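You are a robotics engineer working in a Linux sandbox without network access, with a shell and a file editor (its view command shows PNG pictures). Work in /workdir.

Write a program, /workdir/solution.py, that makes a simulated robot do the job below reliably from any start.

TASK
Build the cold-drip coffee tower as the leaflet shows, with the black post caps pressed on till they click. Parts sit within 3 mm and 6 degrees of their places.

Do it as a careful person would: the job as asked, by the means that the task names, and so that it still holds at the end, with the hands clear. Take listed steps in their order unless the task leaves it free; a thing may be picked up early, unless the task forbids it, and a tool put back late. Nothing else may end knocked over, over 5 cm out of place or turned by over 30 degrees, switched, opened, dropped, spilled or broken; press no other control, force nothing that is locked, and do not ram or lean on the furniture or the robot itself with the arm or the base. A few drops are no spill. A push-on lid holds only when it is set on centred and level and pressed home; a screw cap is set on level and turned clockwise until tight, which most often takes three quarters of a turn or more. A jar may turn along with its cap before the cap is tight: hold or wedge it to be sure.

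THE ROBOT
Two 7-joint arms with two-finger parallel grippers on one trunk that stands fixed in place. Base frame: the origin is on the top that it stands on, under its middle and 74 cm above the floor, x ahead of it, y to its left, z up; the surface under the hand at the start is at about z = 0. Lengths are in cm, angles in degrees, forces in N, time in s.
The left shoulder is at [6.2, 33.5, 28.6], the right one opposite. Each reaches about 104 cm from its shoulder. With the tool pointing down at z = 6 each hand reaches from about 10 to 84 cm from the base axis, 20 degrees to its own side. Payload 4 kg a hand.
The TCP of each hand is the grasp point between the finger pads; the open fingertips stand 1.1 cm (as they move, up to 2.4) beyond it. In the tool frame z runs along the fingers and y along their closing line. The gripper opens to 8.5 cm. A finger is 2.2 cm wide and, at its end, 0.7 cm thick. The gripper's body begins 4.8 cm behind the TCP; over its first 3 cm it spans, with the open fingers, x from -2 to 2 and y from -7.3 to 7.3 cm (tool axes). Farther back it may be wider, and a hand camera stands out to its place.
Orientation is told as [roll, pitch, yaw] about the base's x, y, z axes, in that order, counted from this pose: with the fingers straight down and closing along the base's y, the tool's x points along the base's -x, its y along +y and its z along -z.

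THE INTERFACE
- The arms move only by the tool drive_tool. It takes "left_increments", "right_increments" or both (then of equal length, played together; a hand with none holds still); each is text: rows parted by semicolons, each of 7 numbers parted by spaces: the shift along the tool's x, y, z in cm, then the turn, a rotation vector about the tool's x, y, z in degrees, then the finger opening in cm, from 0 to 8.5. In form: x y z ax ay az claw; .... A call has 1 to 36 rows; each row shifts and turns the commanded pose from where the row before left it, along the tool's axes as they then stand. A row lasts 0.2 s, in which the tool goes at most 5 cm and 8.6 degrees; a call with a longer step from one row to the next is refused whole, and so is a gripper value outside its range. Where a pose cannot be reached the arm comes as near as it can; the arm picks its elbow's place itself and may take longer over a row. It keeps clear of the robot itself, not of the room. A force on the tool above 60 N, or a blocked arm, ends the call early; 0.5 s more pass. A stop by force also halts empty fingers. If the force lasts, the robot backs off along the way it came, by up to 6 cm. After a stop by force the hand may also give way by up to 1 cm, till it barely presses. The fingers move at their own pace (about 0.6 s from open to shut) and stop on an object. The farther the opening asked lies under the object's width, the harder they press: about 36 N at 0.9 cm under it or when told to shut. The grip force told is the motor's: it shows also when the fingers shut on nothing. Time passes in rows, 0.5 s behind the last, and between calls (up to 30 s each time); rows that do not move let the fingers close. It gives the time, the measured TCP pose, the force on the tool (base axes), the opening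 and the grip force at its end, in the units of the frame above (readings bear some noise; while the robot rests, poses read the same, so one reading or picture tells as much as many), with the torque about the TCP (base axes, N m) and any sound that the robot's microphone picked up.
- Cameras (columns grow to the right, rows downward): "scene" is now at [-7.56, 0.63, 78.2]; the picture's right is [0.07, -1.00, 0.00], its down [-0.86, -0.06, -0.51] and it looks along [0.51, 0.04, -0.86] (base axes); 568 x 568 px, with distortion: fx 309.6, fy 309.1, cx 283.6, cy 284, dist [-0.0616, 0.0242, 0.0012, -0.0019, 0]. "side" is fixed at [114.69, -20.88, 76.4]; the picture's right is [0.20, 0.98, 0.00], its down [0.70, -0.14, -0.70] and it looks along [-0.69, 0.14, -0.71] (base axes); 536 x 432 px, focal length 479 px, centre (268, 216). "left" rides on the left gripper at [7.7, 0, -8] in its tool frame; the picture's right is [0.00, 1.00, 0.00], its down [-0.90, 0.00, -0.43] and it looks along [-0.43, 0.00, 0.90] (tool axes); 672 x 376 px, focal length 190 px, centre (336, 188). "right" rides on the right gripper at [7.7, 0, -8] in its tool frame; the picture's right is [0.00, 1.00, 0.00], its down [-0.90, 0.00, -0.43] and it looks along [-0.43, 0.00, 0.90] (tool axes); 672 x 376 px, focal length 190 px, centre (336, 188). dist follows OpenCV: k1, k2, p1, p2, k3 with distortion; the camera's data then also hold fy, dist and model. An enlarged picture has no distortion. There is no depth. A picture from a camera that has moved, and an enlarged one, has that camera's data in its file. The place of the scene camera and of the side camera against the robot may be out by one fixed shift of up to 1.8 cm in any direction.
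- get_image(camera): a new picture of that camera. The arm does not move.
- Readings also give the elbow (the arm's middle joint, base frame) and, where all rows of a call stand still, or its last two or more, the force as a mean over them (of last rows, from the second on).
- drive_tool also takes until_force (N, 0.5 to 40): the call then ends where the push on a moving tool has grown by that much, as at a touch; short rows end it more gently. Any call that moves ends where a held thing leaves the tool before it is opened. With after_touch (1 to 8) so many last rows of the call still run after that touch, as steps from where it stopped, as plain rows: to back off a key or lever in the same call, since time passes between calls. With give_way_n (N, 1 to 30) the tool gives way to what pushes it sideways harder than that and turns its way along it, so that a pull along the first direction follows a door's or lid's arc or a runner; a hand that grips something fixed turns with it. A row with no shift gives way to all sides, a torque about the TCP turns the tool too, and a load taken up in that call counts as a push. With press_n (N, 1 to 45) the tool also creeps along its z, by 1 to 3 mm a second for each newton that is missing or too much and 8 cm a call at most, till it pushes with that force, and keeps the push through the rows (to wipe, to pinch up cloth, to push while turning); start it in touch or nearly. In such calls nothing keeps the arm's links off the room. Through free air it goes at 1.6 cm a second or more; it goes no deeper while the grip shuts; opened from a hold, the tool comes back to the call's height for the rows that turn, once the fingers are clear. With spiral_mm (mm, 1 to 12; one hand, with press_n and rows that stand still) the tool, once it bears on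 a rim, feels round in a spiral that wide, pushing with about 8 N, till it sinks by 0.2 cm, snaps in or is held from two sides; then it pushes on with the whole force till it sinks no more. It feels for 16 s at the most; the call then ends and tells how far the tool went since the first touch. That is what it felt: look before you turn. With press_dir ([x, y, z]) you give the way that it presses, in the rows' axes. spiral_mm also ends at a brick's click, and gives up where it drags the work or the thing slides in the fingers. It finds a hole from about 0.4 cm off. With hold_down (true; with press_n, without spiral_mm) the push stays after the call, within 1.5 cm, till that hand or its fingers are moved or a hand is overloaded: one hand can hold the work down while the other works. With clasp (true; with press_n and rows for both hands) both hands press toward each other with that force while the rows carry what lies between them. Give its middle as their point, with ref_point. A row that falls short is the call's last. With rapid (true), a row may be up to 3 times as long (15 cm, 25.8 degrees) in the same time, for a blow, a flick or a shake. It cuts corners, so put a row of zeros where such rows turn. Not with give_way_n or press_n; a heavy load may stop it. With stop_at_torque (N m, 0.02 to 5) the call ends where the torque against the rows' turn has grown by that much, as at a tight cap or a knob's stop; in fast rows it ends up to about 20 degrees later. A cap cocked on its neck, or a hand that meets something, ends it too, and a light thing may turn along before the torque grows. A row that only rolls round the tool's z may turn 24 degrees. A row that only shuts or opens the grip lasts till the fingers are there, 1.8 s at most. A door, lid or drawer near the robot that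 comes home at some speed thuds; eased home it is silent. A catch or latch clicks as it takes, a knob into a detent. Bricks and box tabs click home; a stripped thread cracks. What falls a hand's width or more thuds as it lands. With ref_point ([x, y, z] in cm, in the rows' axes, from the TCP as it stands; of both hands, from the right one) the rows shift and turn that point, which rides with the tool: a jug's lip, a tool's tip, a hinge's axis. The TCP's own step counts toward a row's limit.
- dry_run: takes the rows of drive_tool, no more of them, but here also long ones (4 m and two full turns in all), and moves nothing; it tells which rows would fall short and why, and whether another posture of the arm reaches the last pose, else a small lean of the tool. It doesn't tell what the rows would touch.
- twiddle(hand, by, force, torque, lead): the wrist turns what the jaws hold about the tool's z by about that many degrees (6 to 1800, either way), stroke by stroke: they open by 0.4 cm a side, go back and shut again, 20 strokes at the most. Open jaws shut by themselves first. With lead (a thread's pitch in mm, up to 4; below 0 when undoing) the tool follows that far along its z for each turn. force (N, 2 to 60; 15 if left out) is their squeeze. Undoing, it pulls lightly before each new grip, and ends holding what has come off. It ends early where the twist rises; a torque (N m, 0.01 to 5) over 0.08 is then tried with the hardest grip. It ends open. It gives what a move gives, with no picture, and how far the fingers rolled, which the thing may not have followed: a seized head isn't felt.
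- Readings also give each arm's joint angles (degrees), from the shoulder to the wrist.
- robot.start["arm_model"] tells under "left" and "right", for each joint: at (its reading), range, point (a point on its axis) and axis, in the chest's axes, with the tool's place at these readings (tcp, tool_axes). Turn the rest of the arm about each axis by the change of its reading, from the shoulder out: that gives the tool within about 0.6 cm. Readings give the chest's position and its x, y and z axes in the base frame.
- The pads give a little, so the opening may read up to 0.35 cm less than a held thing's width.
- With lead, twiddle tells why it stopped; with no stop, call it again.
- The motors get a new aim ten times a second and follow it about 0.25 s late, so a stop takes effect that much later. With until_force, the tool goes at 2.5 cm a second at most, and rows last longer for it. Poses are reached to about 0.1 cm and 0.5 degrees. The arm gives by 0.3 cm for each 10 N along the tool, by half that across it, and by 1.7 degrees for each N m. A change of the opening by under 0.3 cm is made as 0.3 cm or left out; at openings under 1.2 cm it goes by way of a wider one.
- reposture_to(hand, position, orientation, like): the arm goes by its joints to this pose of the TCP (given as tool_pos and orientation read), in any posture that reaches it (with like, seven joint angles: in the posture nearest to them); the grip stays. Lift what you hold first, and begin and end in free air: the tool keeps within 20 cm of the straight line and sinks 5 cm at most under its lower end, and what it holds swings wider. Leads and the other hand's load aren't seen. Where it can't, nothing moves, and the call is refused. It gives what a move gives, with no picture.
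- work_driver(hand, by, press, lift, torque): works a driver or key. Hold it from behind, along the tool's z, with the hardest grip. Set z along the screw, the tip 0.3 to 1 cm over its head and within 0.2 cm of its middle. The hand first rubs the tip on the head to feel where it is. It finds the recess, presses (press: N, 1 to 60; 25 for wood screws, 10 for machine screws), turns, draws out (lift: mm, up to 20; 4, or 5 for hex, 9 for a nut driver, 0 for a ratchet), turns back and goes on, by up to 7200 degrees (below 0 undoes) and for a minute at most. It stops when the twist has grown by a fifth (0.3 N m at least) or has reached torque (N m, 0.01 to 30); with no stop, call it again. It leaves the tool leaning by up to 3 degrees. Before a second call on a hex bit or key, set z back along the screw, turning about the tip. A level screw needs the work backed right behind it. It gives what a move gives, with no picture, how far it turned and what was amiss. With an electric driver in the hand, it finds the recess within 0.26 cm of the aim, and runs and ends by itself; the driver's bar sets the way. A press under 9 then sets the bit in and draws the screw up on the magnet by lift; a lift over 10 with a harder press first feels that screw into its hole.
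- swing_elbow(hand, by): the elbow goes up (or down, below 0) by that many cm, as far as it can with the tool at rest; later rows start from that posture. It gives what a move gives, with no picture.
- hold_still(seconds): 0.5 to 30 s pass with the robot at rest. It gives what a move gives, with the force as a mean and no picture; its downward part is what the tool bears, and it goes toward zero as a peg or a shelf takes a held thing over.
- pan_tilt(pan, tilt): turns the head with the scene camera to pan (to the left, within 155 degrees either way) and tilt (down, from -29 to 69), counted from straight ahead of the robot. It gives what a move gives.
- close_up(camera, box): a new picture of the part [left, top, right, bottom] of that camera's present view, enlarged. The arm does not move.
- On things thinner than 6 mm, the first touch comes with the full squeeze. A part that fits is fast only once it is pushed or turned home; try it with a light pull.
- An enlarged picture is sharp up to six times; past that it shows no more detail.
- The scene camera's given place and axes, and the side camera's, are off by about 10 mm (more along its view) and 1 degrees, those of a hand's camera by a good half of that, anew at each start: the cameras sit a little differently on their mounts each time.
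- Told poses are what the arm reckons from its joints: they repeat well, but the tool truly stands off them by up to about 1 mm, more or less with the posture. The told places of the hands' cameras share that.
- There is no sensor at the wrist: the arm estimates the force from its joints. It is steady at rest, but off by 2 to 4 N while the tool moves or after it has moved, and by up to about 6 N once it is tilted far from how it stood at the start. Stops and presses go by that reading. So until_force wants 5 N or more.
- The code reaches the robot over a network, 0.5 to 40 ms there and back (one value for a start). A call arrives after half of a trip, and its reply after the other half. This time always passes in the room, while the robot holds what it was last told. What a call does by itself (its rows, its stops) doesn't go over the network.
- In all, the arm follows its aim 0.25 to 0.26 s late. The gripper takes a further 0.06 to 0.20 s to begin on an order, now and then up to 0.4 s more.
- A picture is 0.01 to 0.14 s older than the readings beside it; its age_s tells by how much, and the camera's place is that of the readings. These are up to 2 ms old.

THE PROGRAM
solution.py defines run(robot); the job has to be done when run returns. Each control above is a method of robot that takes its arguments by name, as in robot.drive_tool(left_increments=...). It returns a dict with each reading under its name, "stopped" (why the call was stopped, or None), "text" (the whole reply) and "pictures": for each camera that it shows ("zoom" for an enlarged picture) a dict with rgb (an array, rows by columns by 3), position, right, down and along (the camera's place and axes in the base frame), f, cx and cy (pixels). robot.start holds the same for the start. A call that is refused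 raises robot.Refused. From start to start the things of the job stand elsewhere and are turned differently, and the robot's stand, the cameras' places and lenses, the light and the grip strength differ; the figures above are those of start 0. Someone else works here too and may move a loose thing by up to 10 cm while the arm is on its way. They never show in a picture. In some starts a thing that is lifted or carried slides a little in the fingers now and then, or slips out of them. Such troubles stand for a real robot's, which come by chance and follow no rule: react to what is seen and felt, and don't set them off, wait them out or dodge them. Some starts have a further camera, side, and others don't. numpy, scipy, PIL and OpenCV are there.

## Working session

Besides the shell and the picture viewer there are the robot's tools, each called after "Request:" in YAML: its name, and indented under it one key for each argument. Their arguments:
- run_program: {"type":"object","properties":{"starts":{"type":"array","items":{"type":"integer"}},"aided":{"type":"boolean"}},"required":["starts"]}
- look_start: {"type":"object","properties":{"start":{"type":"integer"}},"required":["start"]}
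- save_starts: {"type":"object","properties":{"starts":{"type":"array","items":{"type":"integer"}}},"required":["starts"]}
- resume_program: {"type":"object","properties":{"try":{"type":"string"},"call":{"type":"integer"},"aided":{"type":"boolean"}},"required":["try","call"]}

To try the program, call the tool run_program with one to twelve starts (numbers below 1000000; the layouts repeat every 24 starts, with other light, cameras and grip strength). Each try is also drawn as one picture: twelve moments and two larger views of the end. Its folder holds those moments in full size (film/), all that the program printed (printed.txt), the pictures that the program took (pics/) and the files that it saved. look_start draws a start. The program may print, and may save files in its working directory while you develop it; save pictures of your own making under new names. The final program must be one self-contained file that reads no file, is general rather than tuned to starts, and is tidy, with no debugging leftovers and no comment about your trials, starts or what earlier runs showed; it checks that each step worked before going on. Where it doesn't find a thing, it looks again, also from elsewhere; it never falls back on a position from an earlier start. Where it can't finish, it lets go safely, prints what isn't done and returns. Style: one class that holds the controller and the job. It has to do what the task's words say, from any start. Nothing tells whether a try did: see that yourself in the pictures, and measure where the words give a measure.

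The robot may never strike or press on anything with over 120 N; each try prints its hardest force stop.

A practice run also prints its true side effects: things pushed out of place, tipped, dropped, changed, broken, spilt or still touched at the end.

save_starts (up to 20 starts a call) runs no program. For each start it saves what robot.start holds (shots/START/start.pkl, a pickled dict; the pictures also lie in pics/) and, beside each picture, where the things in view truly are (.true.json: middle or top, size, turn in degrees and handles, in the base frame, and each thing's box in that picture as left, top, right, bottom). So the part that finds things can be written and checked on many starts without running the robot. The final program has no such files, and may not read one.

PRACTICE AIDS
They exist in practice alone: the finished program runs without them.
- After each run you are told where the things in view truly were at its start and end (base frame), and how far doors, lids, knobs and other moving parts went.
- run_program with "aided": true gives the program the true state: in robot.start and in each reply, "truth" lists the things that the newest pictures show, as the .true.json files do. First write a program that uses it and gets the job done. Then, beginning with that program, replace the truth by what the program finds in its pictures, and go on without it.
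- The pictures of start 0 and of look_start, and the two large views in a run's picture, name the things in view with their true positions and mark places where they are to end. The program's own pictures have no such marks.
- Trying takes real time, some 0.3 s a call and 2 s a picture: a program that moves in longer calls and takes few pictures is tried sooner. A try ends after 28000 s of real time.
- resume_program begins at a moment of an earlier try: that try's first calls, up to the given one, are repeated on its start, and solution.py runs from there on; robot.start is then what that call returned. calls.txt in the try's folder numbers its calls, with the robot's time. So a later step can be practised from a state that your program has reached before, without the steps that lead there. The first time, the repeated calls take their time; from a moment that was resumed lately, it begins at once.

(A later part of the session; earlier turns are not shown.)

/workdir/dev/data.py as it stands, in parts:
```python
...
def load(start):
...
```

```bash
cd /workdir; cat src/d_vision.py src/e_search.py
```

```text
# -------------------------------------------------------------- edge matching

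DIRECTIONS = 8
RAY_STEPS = np.r_[0.08, 0.14, 0.22, np.arange(0.35, 3, 0.2), np.arange(3, 12, 0.4)]


def tip_reach(opening):
    """How far the fingertips stand beyond the TCP at this opening."""
    return np.sqrt(5.7 ** 2 - (opening / 2 - 0.5) ** 2) - 3.25


def hand_boxes(opening):
    """Boxes round one half of the hand (y > 0): fingertip, finger, knuckle, palm, wrist, camera."""
    half, tip = opening / 2, tip_reach(opening)
    return np.array([[(-PAD_HALF_WIDTH, half, tip - 0.6), (PAD_HALF_WIDTH, half + 0.9, tip)],
                     [(-PAD_HALF_WIDTH, half, tip - 4.2), (PAD_HALF_WIDTH, half + 1.5, tip - 0.6)],
                     [(-2, half, -7.8), (2, half + 3.1, tip - 4.2)],
                     [(-2, 0, -7.8), (2, 4.5, -4.8)],
                     [(-4.8, 0, -36), (4.8, 4.8, -7.8)],
                     [(2, 0, -13), (11, 7, -6)]])


def hidden(view, points):
    """Which points are behind the camera, the hand or what the hand holds."""
    to_tool = inverse(view.tool)
    eye = place(to_tool, view.eye)
    way = place(to_tool, points) - eye
    boxes = hand_boxes(view.opening)[:4] + [[-0.1], [0.1]]
    boxes = np.vstack([boxes, boxes * (1, -1, 1)])
    hits = (boxes[:, :, None] - eye) / np.where(np.abs(way) < 1e-6, 1e-6, way)
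    enter, leave = hits.min(1).max(2), hits.max(1).min(2)
    covered = ((enter < leave) & (enter < 1) & (leave > 0)).any(0)
    if view.load is not None:
        covered |= cKDTree(unit(view.load - eye)).query(unit(way))[0] < 0.03
    return covered | ((points - view.eye) @ view.axes[2] < 2)


def outline(shape, eye, through_glass=True):
    """Points and tangents of the edges that show from an eye in the part's own frame."""
    if shape.flanks is None:
        return shape.edges
    facing = np.einsum("nkd,nd->nk", shape.faces, eye - shape.edges[:, :3]) > 0
    edges = [shape.edges[shape.creased | (facing[:, 0] != facing[:, 1])]]
    radius, height, out, up = shape.flanks.T
    cos = (radius - up / out * (eye[2] - height)) / max(np.hypot(*eye[:2]), 1e-3)
    for side in (1, -1):
        a = np.arctan2(eye[1], eye[0]) + side * np.arccos(np.clip(cos, -1, 1))
        edges.append(np.c_[radius * np.cos(a), radius * np.sin(a), height,
                           -up * np.cos(a), -up * np.sin(a), out][np.abs(cos) < 0.97])
    edges = np.vstack(edges)
    return edges if shape.glass and through_glass else edges[~behind_solid(shape, edges[:, :3], eye)]


def behind_solid(shape, points, eye):
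    """Which of its own points a turned part hides from the eye."""
    rays = points[:, None] + unit(eye - points)[:, None] * RAY_STEPS[:, None]
    rows = np.round(rays[..., 2] / SECTION_CELL).astype(int).clip(-1, 799)
    columns = np.round(np.hypot(rays[..., 0], rays[..., 1]) / SECTION_CELL).astype(int)
    return shape.section[rows, columns.clip(1, 199)].any(1)


def visible_edges(shape, pose, view):
    """Points and tangents, in the base frame, of the edges a view should show."""
    edges = outline(shape, place(inverse(pose), view.eye))
    points, tangents = place(pose, edges[:, :3]), edges[:, 3:] @ pose[:3, :3].T
    shown = ~hidden(view, points) & inside(view, project(view, points))
    return points[shown], tangents[shown]


def share_shown(part, view):
    return (len(visible_edges(part.shape, part.pose, view)[0])
            / len(outline(part.shape, place(inverse(part.pose), view.eye))))


def project(view, points):
    local = (points - view.eye) @ view.axes.T
    return view.centre + view.f * local[..., :2] / local[..., 2:]


def inside(view, pixels):
    return np.all((pixels > 2) & (pixels < view.size - 3), -1)


def sample(image, pixels):
    pixels = pixels.astype(np.float32)
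    return cv2.remap(image, pixels[..., 0], pixels[..., 1], cv2.INTER_LINEAR,
                     borderMode=cv2.BORDER_REPLICATE).astype(np.float32, copy=False)


def probe_edges(shape, pose, view, reach):
    """The picture's edges along short scans across each expected edge."""
    points, tangents = visible_edges(shape, pose, view)
    if len(points) < 8:
        return None
    pixels = project(view, points)
    along = unit(project(view, points + 0.01 * tangents) - pixels)
    across = along[:, ::-1] * (1, -1)
    depth = (points - view.eye) @ view.axes[2]
    scale = view.f / np.median(depth)
    steps = span(np.clip(reach * scale, 3, 70) + 2, 1.0)
    scans = pixels[:, None] + steps[:, None] * across[:, None]
    before, on, after = (sample(view.image, scans + k * along[:, None]) for k in (-2, 0, 2))
    mean = (before + on + after) / 3
    slope = np.linalg.norm(mean[:, 2:] - mean[:, :-2], axis=2) / 2
    askew = np.linalg.norm(after - before, axis=2)[:, 2:-2] / 4
    left, mid, right = slope[:, :-2], slope[:, 1:-1], slope[:, 2:]
    contrast = np.maximum(mid - 1.5 * askew - view.grain, 0) * ((mid > left) & (mid >= right))
    offsets = steps[2:-2] + np.clip((left - right) / np.minimum(left - 2 * mid + right, -1e-6) / 2, -1, 1)
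    lean = ((pixels - view.centre) * across).sum(1) / view.f
    gain = np.c_[across, -lean] @ view.axes * (view.f / depth)[:, None]
    return Record(points=points, gain=gain, offsets=offsets, scale=scale,
                  strength=contrast / (contrast + view.grain + 0.5))


def support(shape, pose, views):
    """The share of a part's expected edges that the pictures show at this pose."""
    shares, counts = [], []
    for view in views:
        probe = probe_edges(shape, pose, view, 0.15)
        if probe:
            near = np.exp(-0.5 * (probe.offsets / max(1.0, 0.05 * probe.scale)) ** 2)
            shares.append((probe.strength * near).max(1).sum())
            counts.append(len(probe.points))
    return sum(shares) / (sum(counts) + 10)


def fit(shape, pose, views, doubt, reach, axes=np.eye(3), calibrate=False):
    """Refine a pose against the edges in the views.

    doubt holds the prior spread of the shifts and turns along the given axes,
    and reach is how far off an edge may lie at first. With calibrate, the
    mount of the views' camera is refined too, and the views are corrected.
    """
    doubt = np.r_[doubt[:3], np.radians(doubt[3:])]
    if calibrate:
        doubt = np.r_[doubt, [0.8] * 3, np.radians([1.0] * 3)]
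    total = np.zeros(len(doubt))
    for reach in np.geomspace(reach, 0.1, 3 + int(np.log2(max(reach / 0.1, 1)) * 1.5)):
        pivot = place(pose, shape.middle)
        probes = []
        for view in views:
            probe = probe_edges(shape, pose, view, reach)
            if probe:
                columns = [probe.gain @ axes, np.cross(probe.points - pivot, probe.gain) @ axes]
                if calibrate:
                    columns += [-probe.gain @ view.axes.T,
                                -np.cross(probe.points - view.eye, probe.gain) @ view.axes.T]
                probe.slopes = np.hstack(columns)
                probes.append(probe)
        step = np.zeros(len(doubt))
        for narrowing in (0.6, 0.5, 0.4, 0.3):
            matrix, pull = np.diag(doubt ** -2.0), -total / doubt ** 2
            for probe in probes:
                width = max(1.0, narrowing * reach * probe.scale)
                miss = probe.offsets - (probe.slopes @ step)[:, None]
                votes = probe.strength * np.exp(-0.5 * (miss / width) ** 2)
                weight = 0.3 / width ** 2 / (votes.sum(1) + 0.2)
                matrix += probe.slopes.T @ (probe.slopes * (weight * votes.sum(1))[:, None])
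                pull += probe.slopes.T @ (weight * (votes * probe.offsets).sum(1))
            step = np.linalg.solve(matrix, pull)
        total += step
        rotation = turn(np.degrees(axes @ step[3:6])) @ pose[:3, :3]
        pose = frame(pivot + axes @ step[:3] - rotation @ shape.middle, rotation)
        for view in views if calibrate else ():
            view.eye = view.eye + step[6:9] @ view.axes
            view.axes = turn(np.degrees(step[9:])).T @ view.axes
    return pose


def make_view(camera, f, centre, size, tool, opening, load=None):
    """A camera at a pose, on a hand that may hold a load (its skin in the tool's frame)."""
    return Record(eye=camera[:3, 3], axes=camera[:3, :3].T, f=f, centre=np.subtract(centre, 0.5),
                  size=np.array(size), tool=tool, opening=opening, load=load)


def with_picture(view, rgb, distance):
    """The view with its picture of things about that far away."""
    image = cv2.GaussianBlur(rgb.astype(np.float32), (0, 0), 0.9)
    slope = np.linalg.norm(image[::3, 2:] - image[::3, :-2], axis=2) / 2
    return Record(**vars(view), image=image, grain=np.percentile(slope, 35), distance=distance, directions=None)


def keepsake(view):
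    """The view in a form that takes little memory."""
    return Record(**{**vars(view), "image": cv2.convertScaleAbs(view.image), "directions": None})


# ------------------------------------------------------------------ searching

SEARCH_CELL = 0.35
SEARCH_TILE = 36
TEMPLATE_POINTS = 56
HIGHLIGHT = 235
TINT_AXES = np.array([(0.85, -0.52), (-0.33, 1.37), (-0.52, -0.85)])
SPOT_CELL = 0.5
TIPPING_TILTS = (28, 50, 105, 135)


def direction_maps(view):
    """For each edge direction, how clearly such an edge runs near each pixel."""
    if view.directions is None:
        cos, sin = 0, 0
        for channel in cv2.split(view.image):
            dx, dy = (cv2.Sobel(channel, -1, *order, scale=1 / 8) for order in ((1, 0), (0, 1)))
            cos += cv2.GaussianBlur(dx * dx - dy * dy, (0, 0), 1)
            sin += cv2.GaussianBlur(2 * dx * dy, (0, 0), 1)
        energy = np.hypot(cos, sin) + 1e-6
        contrast = np.maximum(np.sqrt(energy) - 1.5 * view.grain, 0)
        strength = contrast / (contrast + view.grain + 1)
        size = 2 * round(0.1 * view.f / view.distance) + 1
        maps = []
        for a in np.arange(DIRECTIONS) * 2 * np.pi / DIRECTIONS:
            agreement = np.maximum(-(cos * float(np.cos(a)) + sin * float(np.sin(a))) / energy, 0)
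            spread = cv2.dilate(strength * agreement ** 3, np.ones((size, size), np.uint8))
            maps.append(cv2.convertScaleAbs(cv2.GaussianBlur(spread, (0, 0), size / 2), alpha=127))
        offset = 128 - (sum(maps, np.int16([0])) // DIRECTIONS).astype(np.uint8)
        view.directions = [np.dstack(maps[k:k + 4]) + offset[..., None] for k in range(0, DIRECTIONS, 4)]
    return view.directions


def edge_volume(view, corner, cells):
    """The direction maps as they fall on a block of cells: direction, z, y, x."""
    lens = np.array([[view.f, 0, view.centre[0]], [0, view.f, view.centre[1]], [0, 0, 1]]) @ view.axes
    volume = np.empty((DIRECTIONS, *cells[::-1]), np.uint8)
    for k in range(cells[2]):
        plane = lens @ np.c_[X * SEARCH_CELL, Y * SEARCH_CELL, corner + k * SEARCH_CELL * Z - view.eye]
        layers = [cv2.warpPerspective(maps, plane, tuple(cells[:2]), flags=cv2.WARP_INVERSE_MAP, borderValue=(128,) * 4)
                  for maps in direction_maps(view)]
        volume[:, k] = np.dstack(layers).transpose(2, 0, 1)
    return volume


def template(shape, slant):
    """A fixed number of points, evenly spread over the edges that show from so many degrees off the axis."""
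    if slant not in shape.templates:
        sight = turn(Y * slant) @ Z
        edges = outline(shape, shape.middle + 40 * sight, through_glass=slant < 55)
        lengths = np.cumsum(np.linalg.norm(np.cross(edges[:, 3:], sight), axis=1))
        shape.templates[slant] = edges[np.searchsorted(lengths, np.linspace(0, lengths[-1], TEMPLATE_POINTS))]
    return shape.templates[slant]


def posed_templates(shape, stances, centre, view):
    """Points about the part's middle and their picture directions, for each stance."""
    rotations = stances[:, :3, :3]
    middles = centre + (stances[:, :3, 3] + rotations @ shape.middle) * Z
    sights = unit(np.einsum("sij,si->sj", rotations, view.eye - middles))
    if shape.flanks is not None:
        facing = Rotation.from_rotvec(np.arctan2(sights[:, 1], sights[:, 0])[:, None] * Z)
        rotations = rotations @ facing.as_matrix()
    edges = np.array([template(shape, 5 * round(a / 5)) for a in np.degrees(np.arccos(sights[:, 2]))])
    points = middles[:, None] + (edges[..., :3] - shape.middle) @ rotations.transpose(0, 2, 1)
    along = project(view, points + 0.01 * edges[..., 3:] @ rotations.transpose(0, 2, 1)) - project(view, points)
    directions = np.round(np.arctan2(along[..., 1], along[..., 0]) / np.pi * DIRECTIONS).astype(int)
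    return points, directions % DIRECTIONS


def search(shape, stances, views, low, high, count):
    """The likeliest poses of a part whose middle lies between two corners."""
    tile = min(SEARCH_TILE, int(np.max(np.subtract(high, low)) / SEARCH_CELL) + 1)
    tiles = np.ceil(np.subtract(high, low) / SEARCH_CELL / tile).astype(int)
    margin = int(np.linalg.norm(shape.skin - shape.middle, axis=1).max() / SEARCH_CELL) + 2
    heights = np.array([place(stance, shape.skin)[:, 2] for stance in stances])
    corner = np.r_[np.subtract(low, margin * SEARCH_CELL), heights.min() - SEARCH_CELL]
    cells = np.r_[tiles * tile + 2 * margin, int(np.ptp(heights) / SEARCH_CELL) + 3]
    scores = np.zeros((len(stances), *(tiles[::-1] * tile)), np.int16)
    for view in views:
        windows = sliding_window_view(edge_volume(view, corner, cells), (tile, tile), (2, 3))
        for x, y in grid(*(np.arange(n) * tile for n in tiles)):
            centre = np.r_[low + (np.array([x, y]) + tile // 2) * SEARCH_CELL, 0]
            points, directions = posed_templates(shape, stances, centre, view)
            if ((points - view.eye) @ view.axes[2]).min() < 2:
                continue
            i, j, k = np.round((points - corner) / SEARCH_CELL).astype(int).transpose(2, 0, 1)
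            block = windows[directions, k.clip(0, cells[2] - 1), j - tile // 2, i - tile // 2]
            scores[:, y:y + tile, x:x + tile] += (block.sum(1, dtype=np.int16) - 128 * TEMPLATE_POINTS) // 4
        del windows
    best = scores.max(0).astype(np.float32)
    peaks = np.argwhere(best == cv2.dilate(best, np.ones((5, 5), np.uint8)))
    ranked = []
    for y, x in peaks[np.argsort(-best[tuple(peaks.T)])[:12 * count]]:
        stance = stances[scores[:, y, x].argmax()]
        middle = low + np.array([x, y]) * SEARCH_CELL
        pose = shifted(stance, np.r_[middle - place(stance, shape.middle)[:2], 0])
        ranked.append((best[y, x] * (0.3 + tint_match(shape, pose, views)), pose))
    return [pose for _, pose in sorted(ranked, key=lambda entry: -entry[0])[:count]]


def plausibility(shape, pose):
    """A factor that speaks against poses inside the table, and against tipped parts that hover just over it."""
    lowest = place(pose, shape.skin)[:, 2].min()
    return 0.5 if lowest < -0.45 else 0.85 if 0.3 < lowest < TRAY_TOP - 0.3 and not is_upright(pose) else 1


def tint_match(shape, pose, views):
    """The share of the part's core that shows the part's colour at this pose, highlights aside."""
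    matches, core = [0.5], place(pose, shape.core)
    for view in views:
        pixels = project(view, core)
        colours = sample(view.image, pixels[None].clip(-1e4, 1e4))[0]
        colours = colours[inside(view, pixels) & ~hidden(view, core) & (colours.max(1) < HIGHLIGHT)]
        miss = np.c_[(np.log(colours + 4) @ TINT_AXES - shape.tint.hue) / shape.tint.spread,
                     (colours.mean(1) / shape.tint.brightest - 1).clip(0) * 3]
        matches.extend(np.exp(-(np.linalg.norm(miss, axis=1) - 0.5).clip(0) ** 2))
    return np.mean(matches)


def likeness(shape, pose, views):
    """How well the pictures bear out this part at this pose, by its edges and its tint.

    What only one of several views takes in counts less, as its distance is unproven.
    """
    middle = place(pose, [shape.middle])
    witnesses = sum((inside(view, project(view, middle)) & ~hidden(view, middle))[0] for view in views)
    trust = 1 if witnesses >= min(len(views), 2) else 0.7
    return trust * support(shape, pose, views) * (0.3 + 0.7 * tint_match(shape, pose, views))


def find(shape, stances, views, low, high, count):
    """Candidates for a part between two corners, the best first."""
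    poses = [fit(shape, pose, views, (0.5, 0.5, 0.5, 6, 6, 6), 0.45)
             for some in np.array_split(stances, len(stances) // 300 + 1)
             for pose in search(shape, some, views, np.asarray(low), high, count)]
    found = [Record(shape=shape, pose=pose, score=likeness(shape, pose, views), handy=False) for pose in poses]
    return sorted(found, key=lambda part: -part.score)


def refined(part, views, reach):
    """The likeliest pose near a part's own; one that lies is also tried higher, lower, slid along and end for end."""
    def worth(pose):
        return likeness(shape, pose, views) * plausibility(shape, pose)

    def best(guesses):
        return max((fit(shape, guess, views, (0.4, 0.4, 0.3, 3, 3, 3), 0.4) for guess in guesses), key=worth)

    shape, middle = part.shape, place(part.pose, part.shape.middle)[:2]
    pose = best([part.pose, *search(shape, part.pose[None], views, middle - reach, middle + reach, 3)])
    for _ in range(0 if is_upright(pose) or shape.folds else 2):
        pose = best(shifted(pose, rise * Z) for rise in span(1.2, 0.6))
        pose, flipped = (best(way_round @ frame(slide * Z) for slide in span(min(shape.height / 3, 2.3), 0.45))
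                         for way_round in (pose, pose @ frame(2 * shape.middle, turn(X * 180))))
        pose = flipped if worth(flipped) > 1.04 * worth(pose) else pose
    return pose


def same_thing(part, other):
    """Whether a candidate is just the edges of a part that is known already."""
    gaps = cKDTree(place(other.pose, other.shape.skin)).query(place(part.pose, part.shape.edges[:, :3]))[0]
    apart = np.linalg.norm(place(part.pose, part.shape.middle) - place(other.pose, other.shape.middle))
    return np.mean(gaps < 0.5) > 0.45 or apart < 1.5


def resting(shape, rotation, floor):
    return frame(Z * (floor - (shape.skin @ rotation[2]).min()), rotation)


def settled(shape, pose):
    """The pose into which a part tips when it is let go on a flat top."""
    tipped = turn(unit(np.cross(Z, pose[:3, 2])) * (shape.tips_to[tilt_of(pose)] - tilt_of(pose))) @ pose[:3, :3]
    rest = resting(shape, tipped, place(pose, shape.skin)[:, 2].min())
    return shifted(rest, (place(pose, shape.middle) - place(rest, shape.middle)) * (1, 1, 0))


def upright_stances(shape, floors):
    """The ways in which a part may stand on floors of these heights, or in a holder there."""
    yaws = np.arange(0, 360 / shape.folds, 35 / shape.radius) if shape.folds else [0]
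    return np.array([resting(shape, turn(Z * yaw), floor + rise)
                     for floor in floors for rise in shape.rises for yaw in yaws])


def tipped_stances(shape, floors, tilts):
    """The ways in which a part may rest on these floors at these tilts."""
    stances = []
    for tilt in tilts:
        count = int(np.sin(np.radians(tilt)) * max(5 * np.hypot(shape.height / 2, shape.radius), 16)) + 1
        stances += [resting(shape, turn(heading(360 * k / count) * tilt) @ stance[:3, :3], floor)
                    for k in range(count) for floor in floors
                    for stance in upright_stances(shape, [0])[::len(shape.rises)]]
    return np.array(stances)


def find_at_rest(shape, floors, views, low, high, count):
    """Candidates for a part that stands, lies or sits askew on an edge between two corners."""
    stances = [upright_stances(shape, floors)]
    if shape.radius > 1.5:
        stances.append(tipped_stances(shape, floors[:1], [12] if shape.folds else [14, 27]))
    if not shape.folds:
        stances.append(tipped_stances(shape, floors, {90, *shape.tips_to[35:]} - {0}))
    return [part for some in stances for part in find(shape, some, views, low, high, count)]


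def other_rest(part, views, reach):
    """The likeliest pose near a part's place, whichever way up it may have come to rest."""
    middle = place(part.pose, part.shape.middle)[:2]
    found = [other for floor in (0, TRAY_TOP)
             for other in find_at_rest(part.shape, [floor], views, middle - reach, middle + reach, 1)]
    return max((refined(other, views, 0.5) for other in found), key=lambda pose: likeness(part.shape, pose, views))


def find_propped(shape, floors, views, low, high, count):
    """Candidates for a part that leans on something, at any tilt."""
    tilts = (12, 26, 42, 60) if shape.folds else (*range(10, 180, 12), 88)
    return find(shape, tipped_stances(shape, floors, tilts), views, low, high, count)


def squared_up(pose, views):
    """The leaflet's best pose near a rough one, which may have slipped across its parallel rules or along them."""
    for axis, reach in ((X, 1.5), (Y, 12), (X, 1.5)):
        poses = [fit(LEAFLET, standing(pose) @ frame(shift * axis), views, (0.5, 0.5, 0.05, 0.2, 0.2, 2), 0.45)
                 for shift in span(reach, 0.7)]
        pose = max(poses, key=lambda pose: support(LEAFLET, pose, views))
    return pose


def bare_spots(views, landmarks):
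    """Spots on the table, each with the radius round it in which two of the views show no edges.

    Only what lies between things that stand on the table is taken to be table.
    """
    xs, ys = np.arange(12, 76, SPOT_CELL), span(60, SPOT_CELL)
    spots, radii = grid(xs, ys, [TRAY_TOP / 2]), []
    on_table = Delaunay(np.array(landmarks)[:, :2]).find_simplex(spots[:, :2]) >= 0
    for view in views:
        pixels = project(view, spots).clip(-1e4, 1e4)
        strength = np.dstack([sample(maps, pixels.reshape(len(xs), -1, 2)) for maps in direction_maps(view)]).max(2)
        bare = (strength < 128 + 30) & (inside(view, pixels) & ~hidden(view, spots)).reshape(strength.shape)
        _, flaws, sizes, _ = cv2.connectedComponentsWithStats(np.uint8(~bare))
        bare |= sizes[flaws, cv2.CC_STAT_AREA] < 3
        radii.append(cv2.distanceTransform(np.uint8(bare), cv2.DIST_L2, 3).ravel() * SPOT_CELL)
    return spots * (1, 1, 0), np.sort(radii, 0)[-2] * on_table


def rests_of(shape):
    """Poses with its middle over the origin in which a part could be let go, each with its merit.

    It may stand or lie; a squat part may also be let go askew, to tip into one of those poses.
    """
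    steady = [tilt for tilt in range(150) if np.all(shape.tips_to[max(tilt - 8, 0):tilt + 9] == tilt)]
    askew = [tilt for tilt in TIPPING_TILTS
             if shape.height < 4 and not shape.folds and shape.tips_to[tilt + 12] < tilt]
    for tilt in steady + askew:
        for yaw in range(0, 360 if tilt else 120 if shape.folds else 1, 30):
            stance = resting(shape, turn(Z * yaw) @ turn(X * tilt), TRAY_TOP + 0.4 * (tilt in askew))
            merit = 8 * (shape.tips_to[tilt] == 0) - 16 * (tilt in askew)
            yield shifted(stance, place(stance, shape.middle) * (-1, -1, 0)), merit
```

```bash
cd /workdir; python3 - <<'EOF'
import ast
t=ast.parse(open('solution.py').read())
for f in ast.walk(t):
    if isinstance(f,ast.FunctionDef):
        st={n.id for n in ast.walk(f) if isinstance(n,ast.Name) and isinstance(n.ctx,ast.Store)}|{a.arg for a in f.args.args}
        ld={n.id for n in ast.walk(f) if isinstance(n,ast.Name) and isinstance(n.ctx,ast.Load)}
        u=st-ld-{'_'}
        if u: print(f.name,u)
EOF
python3 -c "import solution; print('imports ok')"; cp solution.py dev/solution_v6.py; md5sum solution.py; free -m | head -2; df -h /workdir | tail -1
```

```text
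imports ok
e79c6d556b2d8eb88370ce06046f6b31  solution.py
               total        used        free      shared  buff/cache   available
Mem:            3984         466        3374          13         434        3517
/dev/vda        252G   21G   61G  26% /
```

Request:
run_program:
  starts: [200,201,202,203,204,205]

```text
start 200: the program ran to its end; ended at 803 s after 605 calls; force stops 0; side effects: none; picture: runs/038_start200/film.png
truly, at the start (base frame, cm): coffee tower base middle [44.3, 6.2, 1.3], turned 93.0 degrees; walnut post middle [44.4, -36.2, 7.8], turned 89.0 degrees; brass post middle [38.0, -33.4, 6.6], turned 89.0 degrees; walnut post middle [44.5, -30.7, 7.8], turned 89.0 degrees; brass post middle [38.1, -27.9, 6.6], turned 89.0 degrees; walnut post middle [44.6, -25.2, 7.8], turned 89.0 degrees; brass post middle [38.2, -22.4, 6.6], turned 89.0 degrees; walnut shelf middle [56.9, -31.4, 2.5], turned 89.0 degrees; maple shelf middle [54.4, -20.9, 2.5], turned 149.0 degrees; coffee carafe middle [36.6, 22.2, 5.2], turned -47.0 degrees; brewing cup middle [47.3, 35.0, 5.0], turned 87.0 degrees; steel filter middle [57.7, 21.9, 4.8], turned -139.0 degrees; brass dripper middle [54.9, 30.1, 3.2], turned -53.0 degrees; water funnel middle [56.2, 46.0, 5.6], turned 158.0 degrees; funnel lid middle [66.7, 41.1, 2.4], turned 31.0 degrees; post cap middle [45.2, -19.2, 2.3], turned -1.0 degrees
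truly, at the end (base frame, cm): coffee tower base middle [44.3, 6.2, 1.3], turned 93.0 degrees; walnut post middle [37.7, 5.9, 7.5], turned -167.0 degrees; brass post middle [48.0, 0.7, 18.7], turned 135.0 degrees; walnut post middle [47.3, 12.1, 7.5], turned 135.0 degrees; brass post middle [37.8, 5.9, 18.7], turned 81.0 degrees; walnut post middle [48.0, 0.7, 7.5], turned 64.0 degrees; brass post middle [47.3, 12.1, 18.7], turned 79.0 degrees; walnut shelf middle [42.7, 6.1, 12.2], turned 93.0 degrees; maple shelf middle [45.3, 4.9, 23.2], turned -147.0 degrees; coffee carafe middle [44.3, 6.2, 6.2], turned -61.0 degrees; brewing cup middle [44.4, 6.2, 14.9], turned 48.0 degrees; steel filter middle [44.3, 6.2, 16.7], turned -160.0 degrees; brass dripper middle [44.3, 6.3, 23.3], turned -78.0 degrees; water funnel middle [44.3, 6.3, 28.4], turned 110.0 degrees; funnel lid middle [44.3, 6.2, 33.6], turned -13.0 degrees; post cap middle [37.8, 5.9, 24.8], turned -58.0 degrees
The tower is built.

start 201: the program ran to its end; ended at 870 s after 692 calls; force stops 0; side effects: none; picture: runs/038_start201/film.png
truly, at the start (base frame, cm): coffee tower base middle [44.8, -7.2, 1.3], turned 94.0 degrees; walnut post middle [44.9, -47.0, 7.8], turned 92.0 degrees; brass post middle [38.3, -44.6, 6.6], turned 92.0 degrees; walnut post middle [44.7, -41.6, 7.8], turned 92.0 degrees; brass post middle [38.1, -39.1, 6.6], turned 92.0 degrees; walnut post middle [44.5, -36.1, 7.8], turned 92.0 degrees; brass post middle [37.9, -33.6, 6.6], turned 92.0 degrees; walnut shelf middle [57.0, -41.6, 2.5], turned 92.0 degrees; maple shelf middle [54.0, -31.3, 2.5], turned 152.0 degrees; coffee carafe middle [41.5, 18.2, 5.2], turned 6.0 degrees; brewing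 cup middle [48.3, 27.8, 5.0], turned 93.0 degrees; steel filter middle [56.0, 8.5, 3.6], turned -28.0 degrees; brass dripper middle [53.4, 28.3, 2.6], turned 77.0 degrees; water funnel middle [65.9, 20.2, 5.6], turned -76.0 degrees; funnel lid middle [64.2, 36.7, 2.8], turned 72.0 degrees; post cap middle [44.8, -30.0, 2.3], turned 2.0 degrees
truly, at the end (base frame, cm): coffee tower base middle [44.8, -7.2, 1.3], turned 94.0 degrees; walnut post middle [38.2, -7.7, 7.5], turned 180.0 degrees; brass post middle [48.5, -12.6, 18.7], turned 136.0 degrees; walnut post middle [48.5, -12.7, 7.5], turned 151.0 degrees; brass post middle [47.6, -1.2, 18.7], turned -172.0 degrees; walnut post middle [47.7, -1.2, 7.5], turned 134.0 degrees; brass post middle [38.3, -7.6, 18.7], turned 134.0 degrees; walnut shelf middle [43.2, -7.3, 12.2], turned 94.0 degrees; maple shelf middle [45.8, -8.5, 23.2], turned -146.0 degrees; coffee carafe middle [44.7, -7.2, 6.2], turned -14.0 degrees; brewing cup middle [44.8, -7.2, 14.9], turned 60.0 degrees; steel filter middle [44.8, -7.2, 16.7], turned -23.0 degrees; brass dripper middle [44.8, -7.1, 23.3], turned 124.0 degrees; water funnel middle [44.8, -7.2, 28.4], turned -103.0 degrees; funnel lid middle [44.8, -7.2, 33.6], turned -8.0 degrees; post cap middle [47.6, -1.2, 24.8], turned -12.0 degrees
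Setback at the brass post: the brass post is not in the fingers
The tower is built.

start 202: the program ran to its end; ended at 886 s after 685 calls; force stops 0; side effects: none; picture: runs/038_start202/film.png
truly, at the start (base frame, cm): coffee tower base middle [43.1, -2.1, 1.3], turned 113.0 degrees; walnut post middle [44.5, -41.0, 7.8], turned 90.0 degrees; brass post middle [38.0, -38.3, 6.6], turned 90.0 degrees; walnut post middle [44.5, -35.5, 7.8], turned 90.0 degrees; brass post middle [38.0, -32.8, 6.6], turned 90.0 degrees; walnut post middle [44.5, -30.0, 7.8], turned 90.0 degrees; brass post middle [38.0, -27.3, 6.6], turned 90.0 degrees; walnut shelf middle [56.8, -35.9, 2.5], turned 90.0 degrees; maple shelf middle [54.2, -25.5, 2.5], turned 150.0 degrees; coffee carafe middle [46.6, 23.1, 5.2], turned -173.0 degrees; brewing cup middle [46.0, 32.7, 5.0], turned 86.0 degrees; steel filter middle [54.9, 18.7, 4.8], turned -33.0 degrees; brass dripper middle [37.5, 21.8, 3.2], turned 121.0 degrees; water funnel middle [36.2, 37.4, 5.6], turned 135.0 degrees; funnel lid middle [60.9, 48.4, 1.6], turned 117.0 degrees; post cap middle [45.0, -24.0, 2.3], turned 0.0 degrees
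truly, at the end (base frame, cm): coffee tower base middle [43.1, -2.1, 1.3], turned 113.0 degrees; walnut post middle [37.0, -4.7, 7.5], turned -151.0 degrees; brass post middle [37.0, -4.7, 18.7], turned -162.0 degrees; walnut post middle [48.4, -6.1, 7.5], turned 175.0 degrees; brass post middle [48.4, -6.2, 18.7], turned 117.0 degrees; walnut post middle [44.0, 4.4, 7.5], turned 126.0 degrees; brass post middle [44.0, 4.4, 18.7], turned 71.0 degrees; walnut shelf middle [41.6, -2.8, 12.2], turned 113.0 degrees; maple shelf middle [44.4, -3.1, 23.2], turned -127.0 degrees; coffee carafe middle [43.1, -2.1, 6.2], turned 159.0 degrees; brewing cup middle [43.1, -2.2, 14.9], turned 39.0 degrees; steel filter middle [43.1, -2.2, 16.7], turned -61.0 degrees; brass dripper middle [43.1, -2.2, 23.3], turned 75.0 degrees; water funnel middle [43.2, -2.2, 28.4], turned 84.0 degrees; funnel lid middle [43.2, -2.2, 33.6], turned 66.0 degrees; post cap middle [44.0, 4.4, 24.8], turned -38.0 degrees
Setback at the brewing cup: the brewing cup is not in the fingers
The tower is built.

start 203: the program ran to its end; ended at 997 s after 790 calls; force stops 0; side effects: none; picture: runs/038_start203/film.png
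truly, at the start (base frame, cm): coffee tower base middle [46.3, -2.2, 1.3], turned 82.0 degrees; walnut post middle [44.5, -45.6, 7.8], turned 92.0 degrees; brass post middle [37.9, -43.1, 6.6], turned 92.0 degrees; walnut post middle [44.3, -40.1, 7.8], turned 92.0 degrees; brass post middle [37.8, -37.6, 6.6], turned 92.0 degrees; walnut post middle [44.2, -34.6, 7.8], turned 92.0 degrees; brass post middle [37.6, -32.2, 6.6], turned 92.0 degrees; walnut shelf middle [56.7, -40.2, 2.5], turned 92.0 degrees; maple shelf middle [53.7, -29.9, 2.5], turned 152.0 degrees; coffee carafe middle [38.7, 13.0, 5.2], turned -89.0 degrees; brewing cup middle [46.4, 26.2, 5.0], turned 93.0 degrees; steel filter middle [36.0, 28.7, 4.8], turned -66.0 degrees; brass dripper middle [50.1, 19.6, 3.2], turned 5.0 degrees; water funnel middle [36.7, 37.3, 5.6], turned -76.0 degrees; funnel lid middle [66.4, 19.8, 2.3], turned 3.0 degrees; post cap middle [44.5, -28.6, 2.3], turned 2.0 degrees
truly, at the end (base frame, cm): coffee tower base middle [46.3, -2.2, 1.3], turned 82.0 degrees; walnut post middle [39.7, -1.3, 7.5], turned -164.0 degrees; brass post middle [48.8, -8.3, 18.7], turned 136.0 degrees; walnut post middle [48.8, -8.3, 7.5], turned -145.0 degrees; brass post middle [50.4, 3.0, 18.7], turned -165.0 degrees; walnut post middle [50.4, 3.0, 7.5], turned 142.0 degrees; brass post middle [39.8, -1.3, 18.7], turned 140.0 degrees; walnut shelf middle [44.6, -2.0, 12.2], turned 82.0 degrees; maple shelf middle [46.9, -3.7, 23.2], turned -158.0 degrees; coffee carafe middle [46.3, -2.1, 6.2], turned -100.0 degrees; brewing cup middle [46.2, -2.2, 14.9], turned 46.0 degrees; steel filter middle [46.2, -2.1, 16.7], turned -113.0 degrees; brass dripper middle [46.3, -2.2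, 23.3], turned -13.0 degrees; water funnel middle [46.3, -2.2, 28.4], turned -122.0 degrees; funnel lid middle [46.3, -2.1, 33.6], turned -40.0 degrees; post cap middle [50.4, 3.0, 24.8], turned -44.0 degrees
Setback at the brewing cup: the brewing cup has been moved
Setback at the maple shelf: stopped in row 4 (right hand): the held thing left the tool; the commanded pose is now the measured one
The tower is built.

start 204: the program ran to its end; ended at 778 s after 602 calls; force stops 0; side effects: none; picture: runs/038_start204/film.png
truly, at the start (base frame, cm): coffee tower base middle [46.2, 4.1, 1.3], turned 89.0 degrees; walnut post middle [43.8, -36.8, 7.8], turned 88.0 degrees; brass post middle [37.4, -33.9, 6.6], turned 88.0 degrees; walnut post middle [44.1, -31.4, 7.8], turned 88.0 degrees; brass post middle [37.7, -28.4, 6.6], turned 88.0 degrees; walnut post middle [44.3, -25.9, 7.8], turned 88.0 degrees; brass post middle [37.9, -22.9, 6.6], turned 88.0 degrees; walnut shelf middle [56.4, -32.3, 2.5], turned 88.0 degrees; maple shelf middle [54.2, -21.8, 2.5], turned 148.0 degrees; coffee carafe middle [53.1, 25.6, 5.2], turned -83.0 degrees; brewing cup middle [47.0, 35.5, 5.0], turned 90.0 degrees; steel filter middle [55.0, 18.1, 3.6], turned 2.0 degrees; brass dripper middle [53.9, 34.4, 3.2], turned -51.0 degrees; water funnel middle [47.5, 52.6, 4.4], turned -79.0 degrees; funnel lid middle [63.7, 51.6, 1.6], turned 171.0 degrees; post cap middle [45.1, -19.9, 2.3], turned -2.0 degrees
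truly, at the end (base frame, cm): coffee tower base middle [46.2, 4.1, 1.3], turned 89.0 degrees; walnut post middle [39.6, 4.2, 7.5], turned -158.0 degrees; brass post middle [49.4, -1.7, 18.7], turned 126.0 degrees; walnut post middle [49.4, -1.7, 7.5], turned 102.0 degrees; brass post middle [39.6, 4.3, 18.7], turned 70.0 degrees; walnut post middle [49.7, 9.7, 7.5], turned 115.0 degrees; brass post middle [49.6, 9.7, 18.7], turned 74.0 degrees; walnut shelf middle [44.6, 4.1, 12.2], turned 89.0 degrees; maple shelf middle [47.0, 2.7, 23.2], turned -151.0 degrees; coffee carafe middle [46.1, 4.1, 6.2], turned -106.0 degrees; brewing cup middle [46.2, 4.0, 14.9], turned 56.0 degrees; steel filter middle [46.2, 4.1, 16.7], turned -13.0 degrees; brass dripper middle [46.2, 4.1, 23.3], turned -108.0 degrees; water funnel middle [46.2, 4.1, 28.4], turned -139.0 degrees; funnel lid middle [46.3, 4.1, 33.6], turned 111.0 degrees; post cap middle [49.4, -1.7, 24.8], turned -32.0 degrees
The tower is built.

start 205: the program ran to its end; ended at 776 s after 603 calls; force stops 0; side effects: none; picture: runs/038_start205/film.png
truly, at the start (base frame, cm): coffee tower base middle [45.8, -8.4, 1.3], turned 85.0 degrees; walnut post middle [44.5, -46.0, 7.8], turned 90.0 degrees; brass post middle [38.0, -43.3, 6.6], turned 90.0 degrees; walnut post middle [44.5, -40.5, 7.8], turned 90.0 degrees; brass post middle [38.0, -37.8, 6.6], turned 90.0 degrees; walnut post middle [44.5, -35.0, 7.8], turned 90.0 degrees; brass post middle [38.0, -32.3, 6.6], turned 90.0 degrees; walnut shelf middle [56.8, -40.9, 2.5], turned 90.0 degrees; maple shelf middle [54.2, -30.5, 2.5], turned 150.0 degrees; coffee carafe middle [41.4, 17.8, 5.2], turned 180.0 degrees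; brewing cup middle [48.1, 27.1, 5.0], turned 92.0 degrees; steel filter middle [37.3, 7.7, 3.6], turned -4.0 degrees; brass dripper middle [57.1, 22.8, 3.2], turned 172.0 degrees; water funnel middle [64.6, 26.8, 5.6], turned 113.0 degrees; funnel lid middle [48.9, 42.3, 1.8], turned -55.0 degrees; post cap middle [45.0, -29.0, 2.3], turned 0.0 degrees
truly, at the end (base frame, cm): coffee tower base middle [45.8, -8.4, 1.3], turned 85.0 degrees; walnut post middle [39.2, -7.7, 7.5], turned 179.0 degrees; brass post middle [49.6, -3.0, 18.7], turned 175.0 degrees; walnut post middle [48.5, -14.4, 7.5], turned -179.0 degrees; brass post middle [39.2, -7.7, 18.7], turned -177.0 degrees; walnut post middle [49.6, -3.0, 7.5], turned 116.0 degrees; brass post middle [48.5, -14.4, 18.7], turned 114.0 degrees; walnut shelf middle [44.1, -8.2, 12.2], turned 85.0 degrees; maple shelf middle [46.5, -9.9, 23.2], turned -155.0 degrees; coffee carafe middle [45.7, -8.4, 6.2], turned 161.0 degrees; brewing cup middle [45.8, -8.5, 14.9], turned 59.0 degrees; steel filter middle [45.7, -8.4, 16.7], turned 39.0 degrees; brass dripper middle [45.9, -8.4, 23.3], turned 108.0 degrees; water funnel middle [45.9, -8.4, 28.4], turned 79.0 degrees; funnel lid middle [45.8, -8.5, 33.6], turned 170.0 degrees; post cap middle [49.6, -3.0, 24.8], turned 69.0 degrees
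The tower is built.
```

```bash
cd /workdir; cat dev/m.py; ls runs/038_start200 runs/038_start200/film; ls runs/038_start200/pics | tail -6; cat runs/038_start200/calls.txt | tail -3; cat runs/038_start200/printed.txt
```

```text
import sys,cv2,numpy as np
cols=int(sys.argv[1]); sc=float(sys.argv[2]); ims=[]
for f in sys.argv[3:]:
    im=cv2.imread(f); im=cv2.resize(im,(int(672*sc),int(672*sc*im.shape[0]/im.shape[1])),interpolation=cv2.INTER_AREA)
    cv2.putText(im,f.split('/')[-3][-7:]+' '+f.split('/')[-1][:-4],(3,12),0,0.42,(0,255,255),1); ims.append(im)
h=max(i.shape[0] for i in ims); ims=[np.pad(i,((0,h-i.shape[0]),(0,0),(0,0))) for i in ims]
while len(ims)%cols: ims.append(ims[0]*0)
cv2.imwrite('/workdir/pics/m1.png',np.vstack([np.hstack(ims[i:i+cols]) for i in range(0,len(ims),cols)]))
runs/038_start200:
calls.txt
film
film.png
pics
printed.txt
solution.py

runs/038_start200/film:
00_0s.png
01_29s.png
02_64s.png
03_93s.png
04_151s.png
05_192s.png
06_260s.png
07_326s.png
08_406s.png
09_505s.png
10_662s.png
11_803s.png
641_zoom.json
641_zoom.png
647_zoom.json
647_zoom.png
649_zoom.json
649_zoom.png
603 798.5 s close_up
604 799.8 s drive_tool
605 803.3 s drive_tool
The tower is built.
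```

View /workdir/runs/038_start203/film.png

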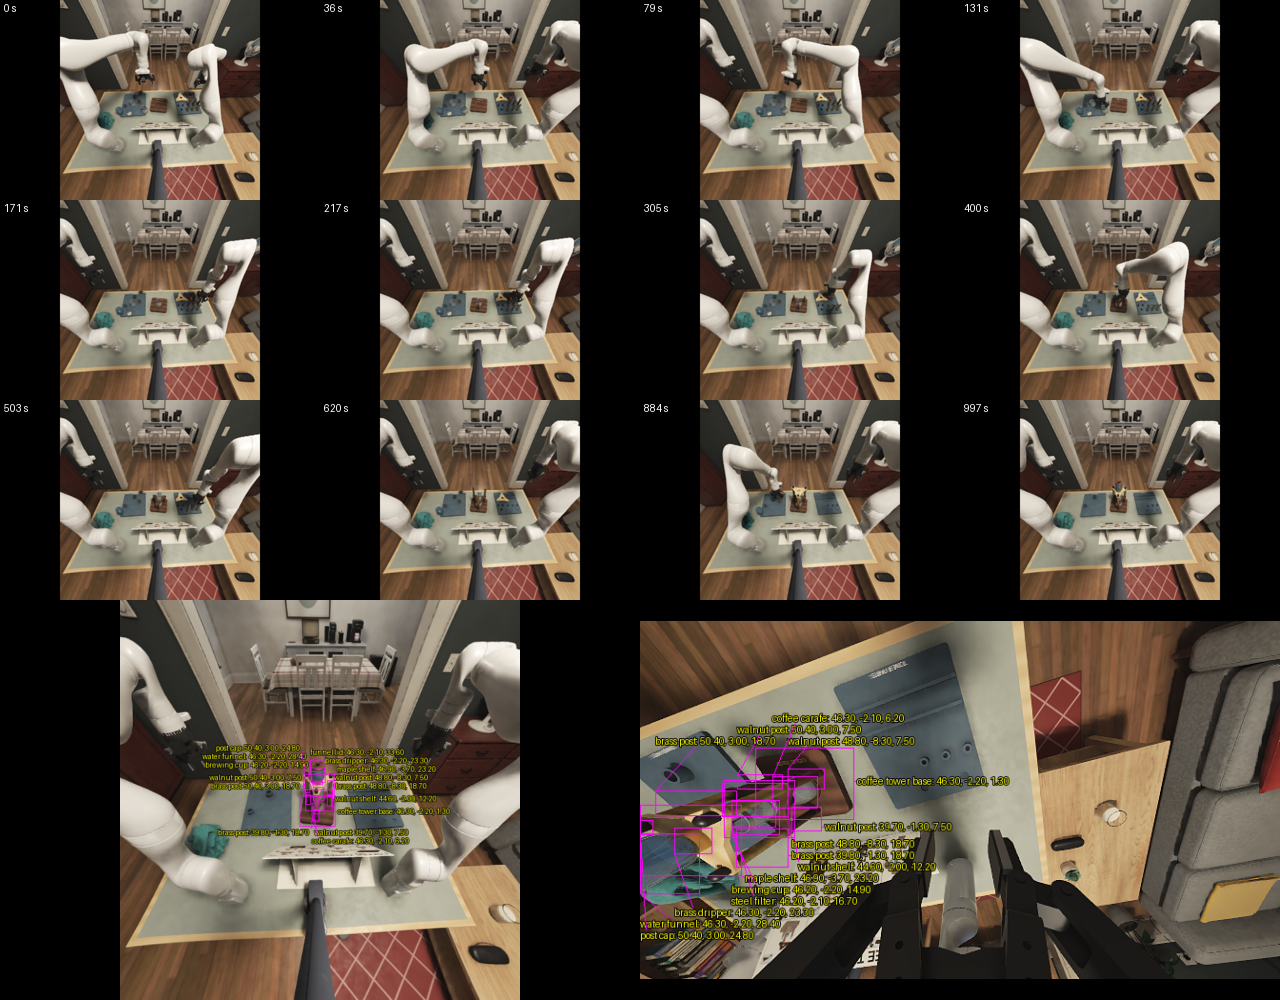

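```bash
cd /workdir; cat > dev/caps.py <<'EOF'
"""last picture of each try that takes in all three cap places; args: run:x,y ..."""
import sys,glob,json,os,subprocess,numpy as np
files=[]
for a in sys.argv[1:]:
    run,xy=a.split(':'); c=np.r_[[float(v) for v in xy.split(',')],24.8]
    ring=c+7.4*np.c_[np.cos(np.arange(12)*np.pi/6),np.sin(np.arange(12)*np.pi/6),np.zeros(12)]
    for f in sorted(glob.glob(f'/workdir/runs/{run}/pics/*_zoom.json'),key=lambda f:-int(os.path.basename(f).split('_')[0])):
        j=json.load(open(f)); L=(ring-j['position'])@np.array([j['right'],j['down'],j['along']]).T
        p=j['f']*L[:,:2]/L[:,2:]+(j['cx'],j['cy'])
        if (L[:,2]>3).all() and np.mean(((p>0)&(p<(672,376))).all(1))>0.9 and np.ptp(p[:,0])>220: files.append(f[:-5]+'.png'); break
subprocess.run(['python3','/workdir/dev/m.py','3','0.7',*files])
EOF
python3 dev/caps.py 038_start200:44.3,6.2 038_start201:44.8,-7.2 038_start202:43.1,-2.1 038_start203:46.3,-2.2 038_start204:46.2,4.1 038_start205:45.8,-8.4
```

```text
(no output)
```

View /workdir/pics/m1.png

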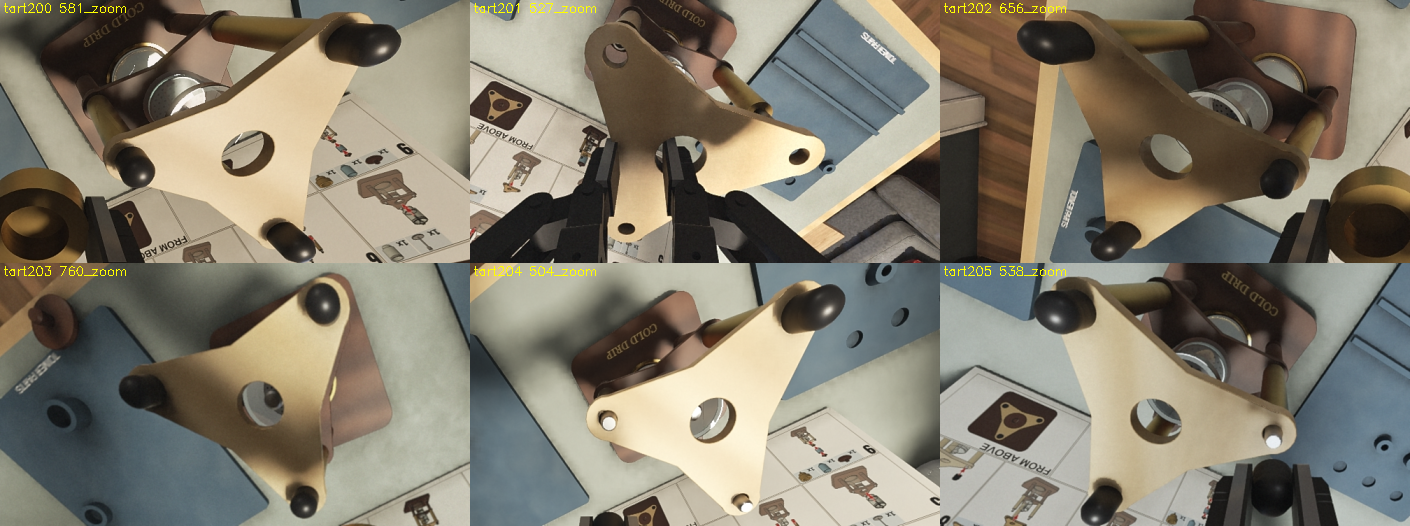

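```bash
cd /workdir; cat > dev/caps.py <<'EOF'
"""last picture of each try that is centred on the top shelf and takes in most of it; args: run:x,y ..."""
import sys,glob,json,os,subprocess,numpy as np
files=[]
for a in sys.argv[1:]:
    run,xy=a.split(':'); c=np.r_[[float(v) for v in xy.split(',')],23.7]
    ring=c+6.6*np.c_[np.cos(np.arange(12)*np.pi/6),np.sin(np.arange(12)*np.pi/6),np.zeros(12)]
    for f in sorted(glob.glob(f'/workdir/runs/{run}/pics/*_zoom.json'),key=lambda f:-int(os.path.basename(f).split('_')[0])):
        j=json.load(open(f)); L=(ring-j['position'])@np.array([j['right'],j['down'],j['along']]).T
        p=j['f']*L[:,:2]/L[:,2:]+(j['cx'],j['cy'])
        if (L[:,2]>3).all() and np.mean(((p>0)&(p<(672,376))).all(1))>0.7 and np.ptp(p[:,0])>250 and np.abs(p.mean(0)-(336,188)).max()<75: files.append(f[:-5]+'.png'); break
subprocess.run(['python3','/workdir/dev/m.py','3','0.7',*files])
EOF
python3 dev/caps.py 038_start201:44.8,-7.2 038_start204:46.2,4.1 038_start205:45.8,-8.4
```

```text
(no output)
```

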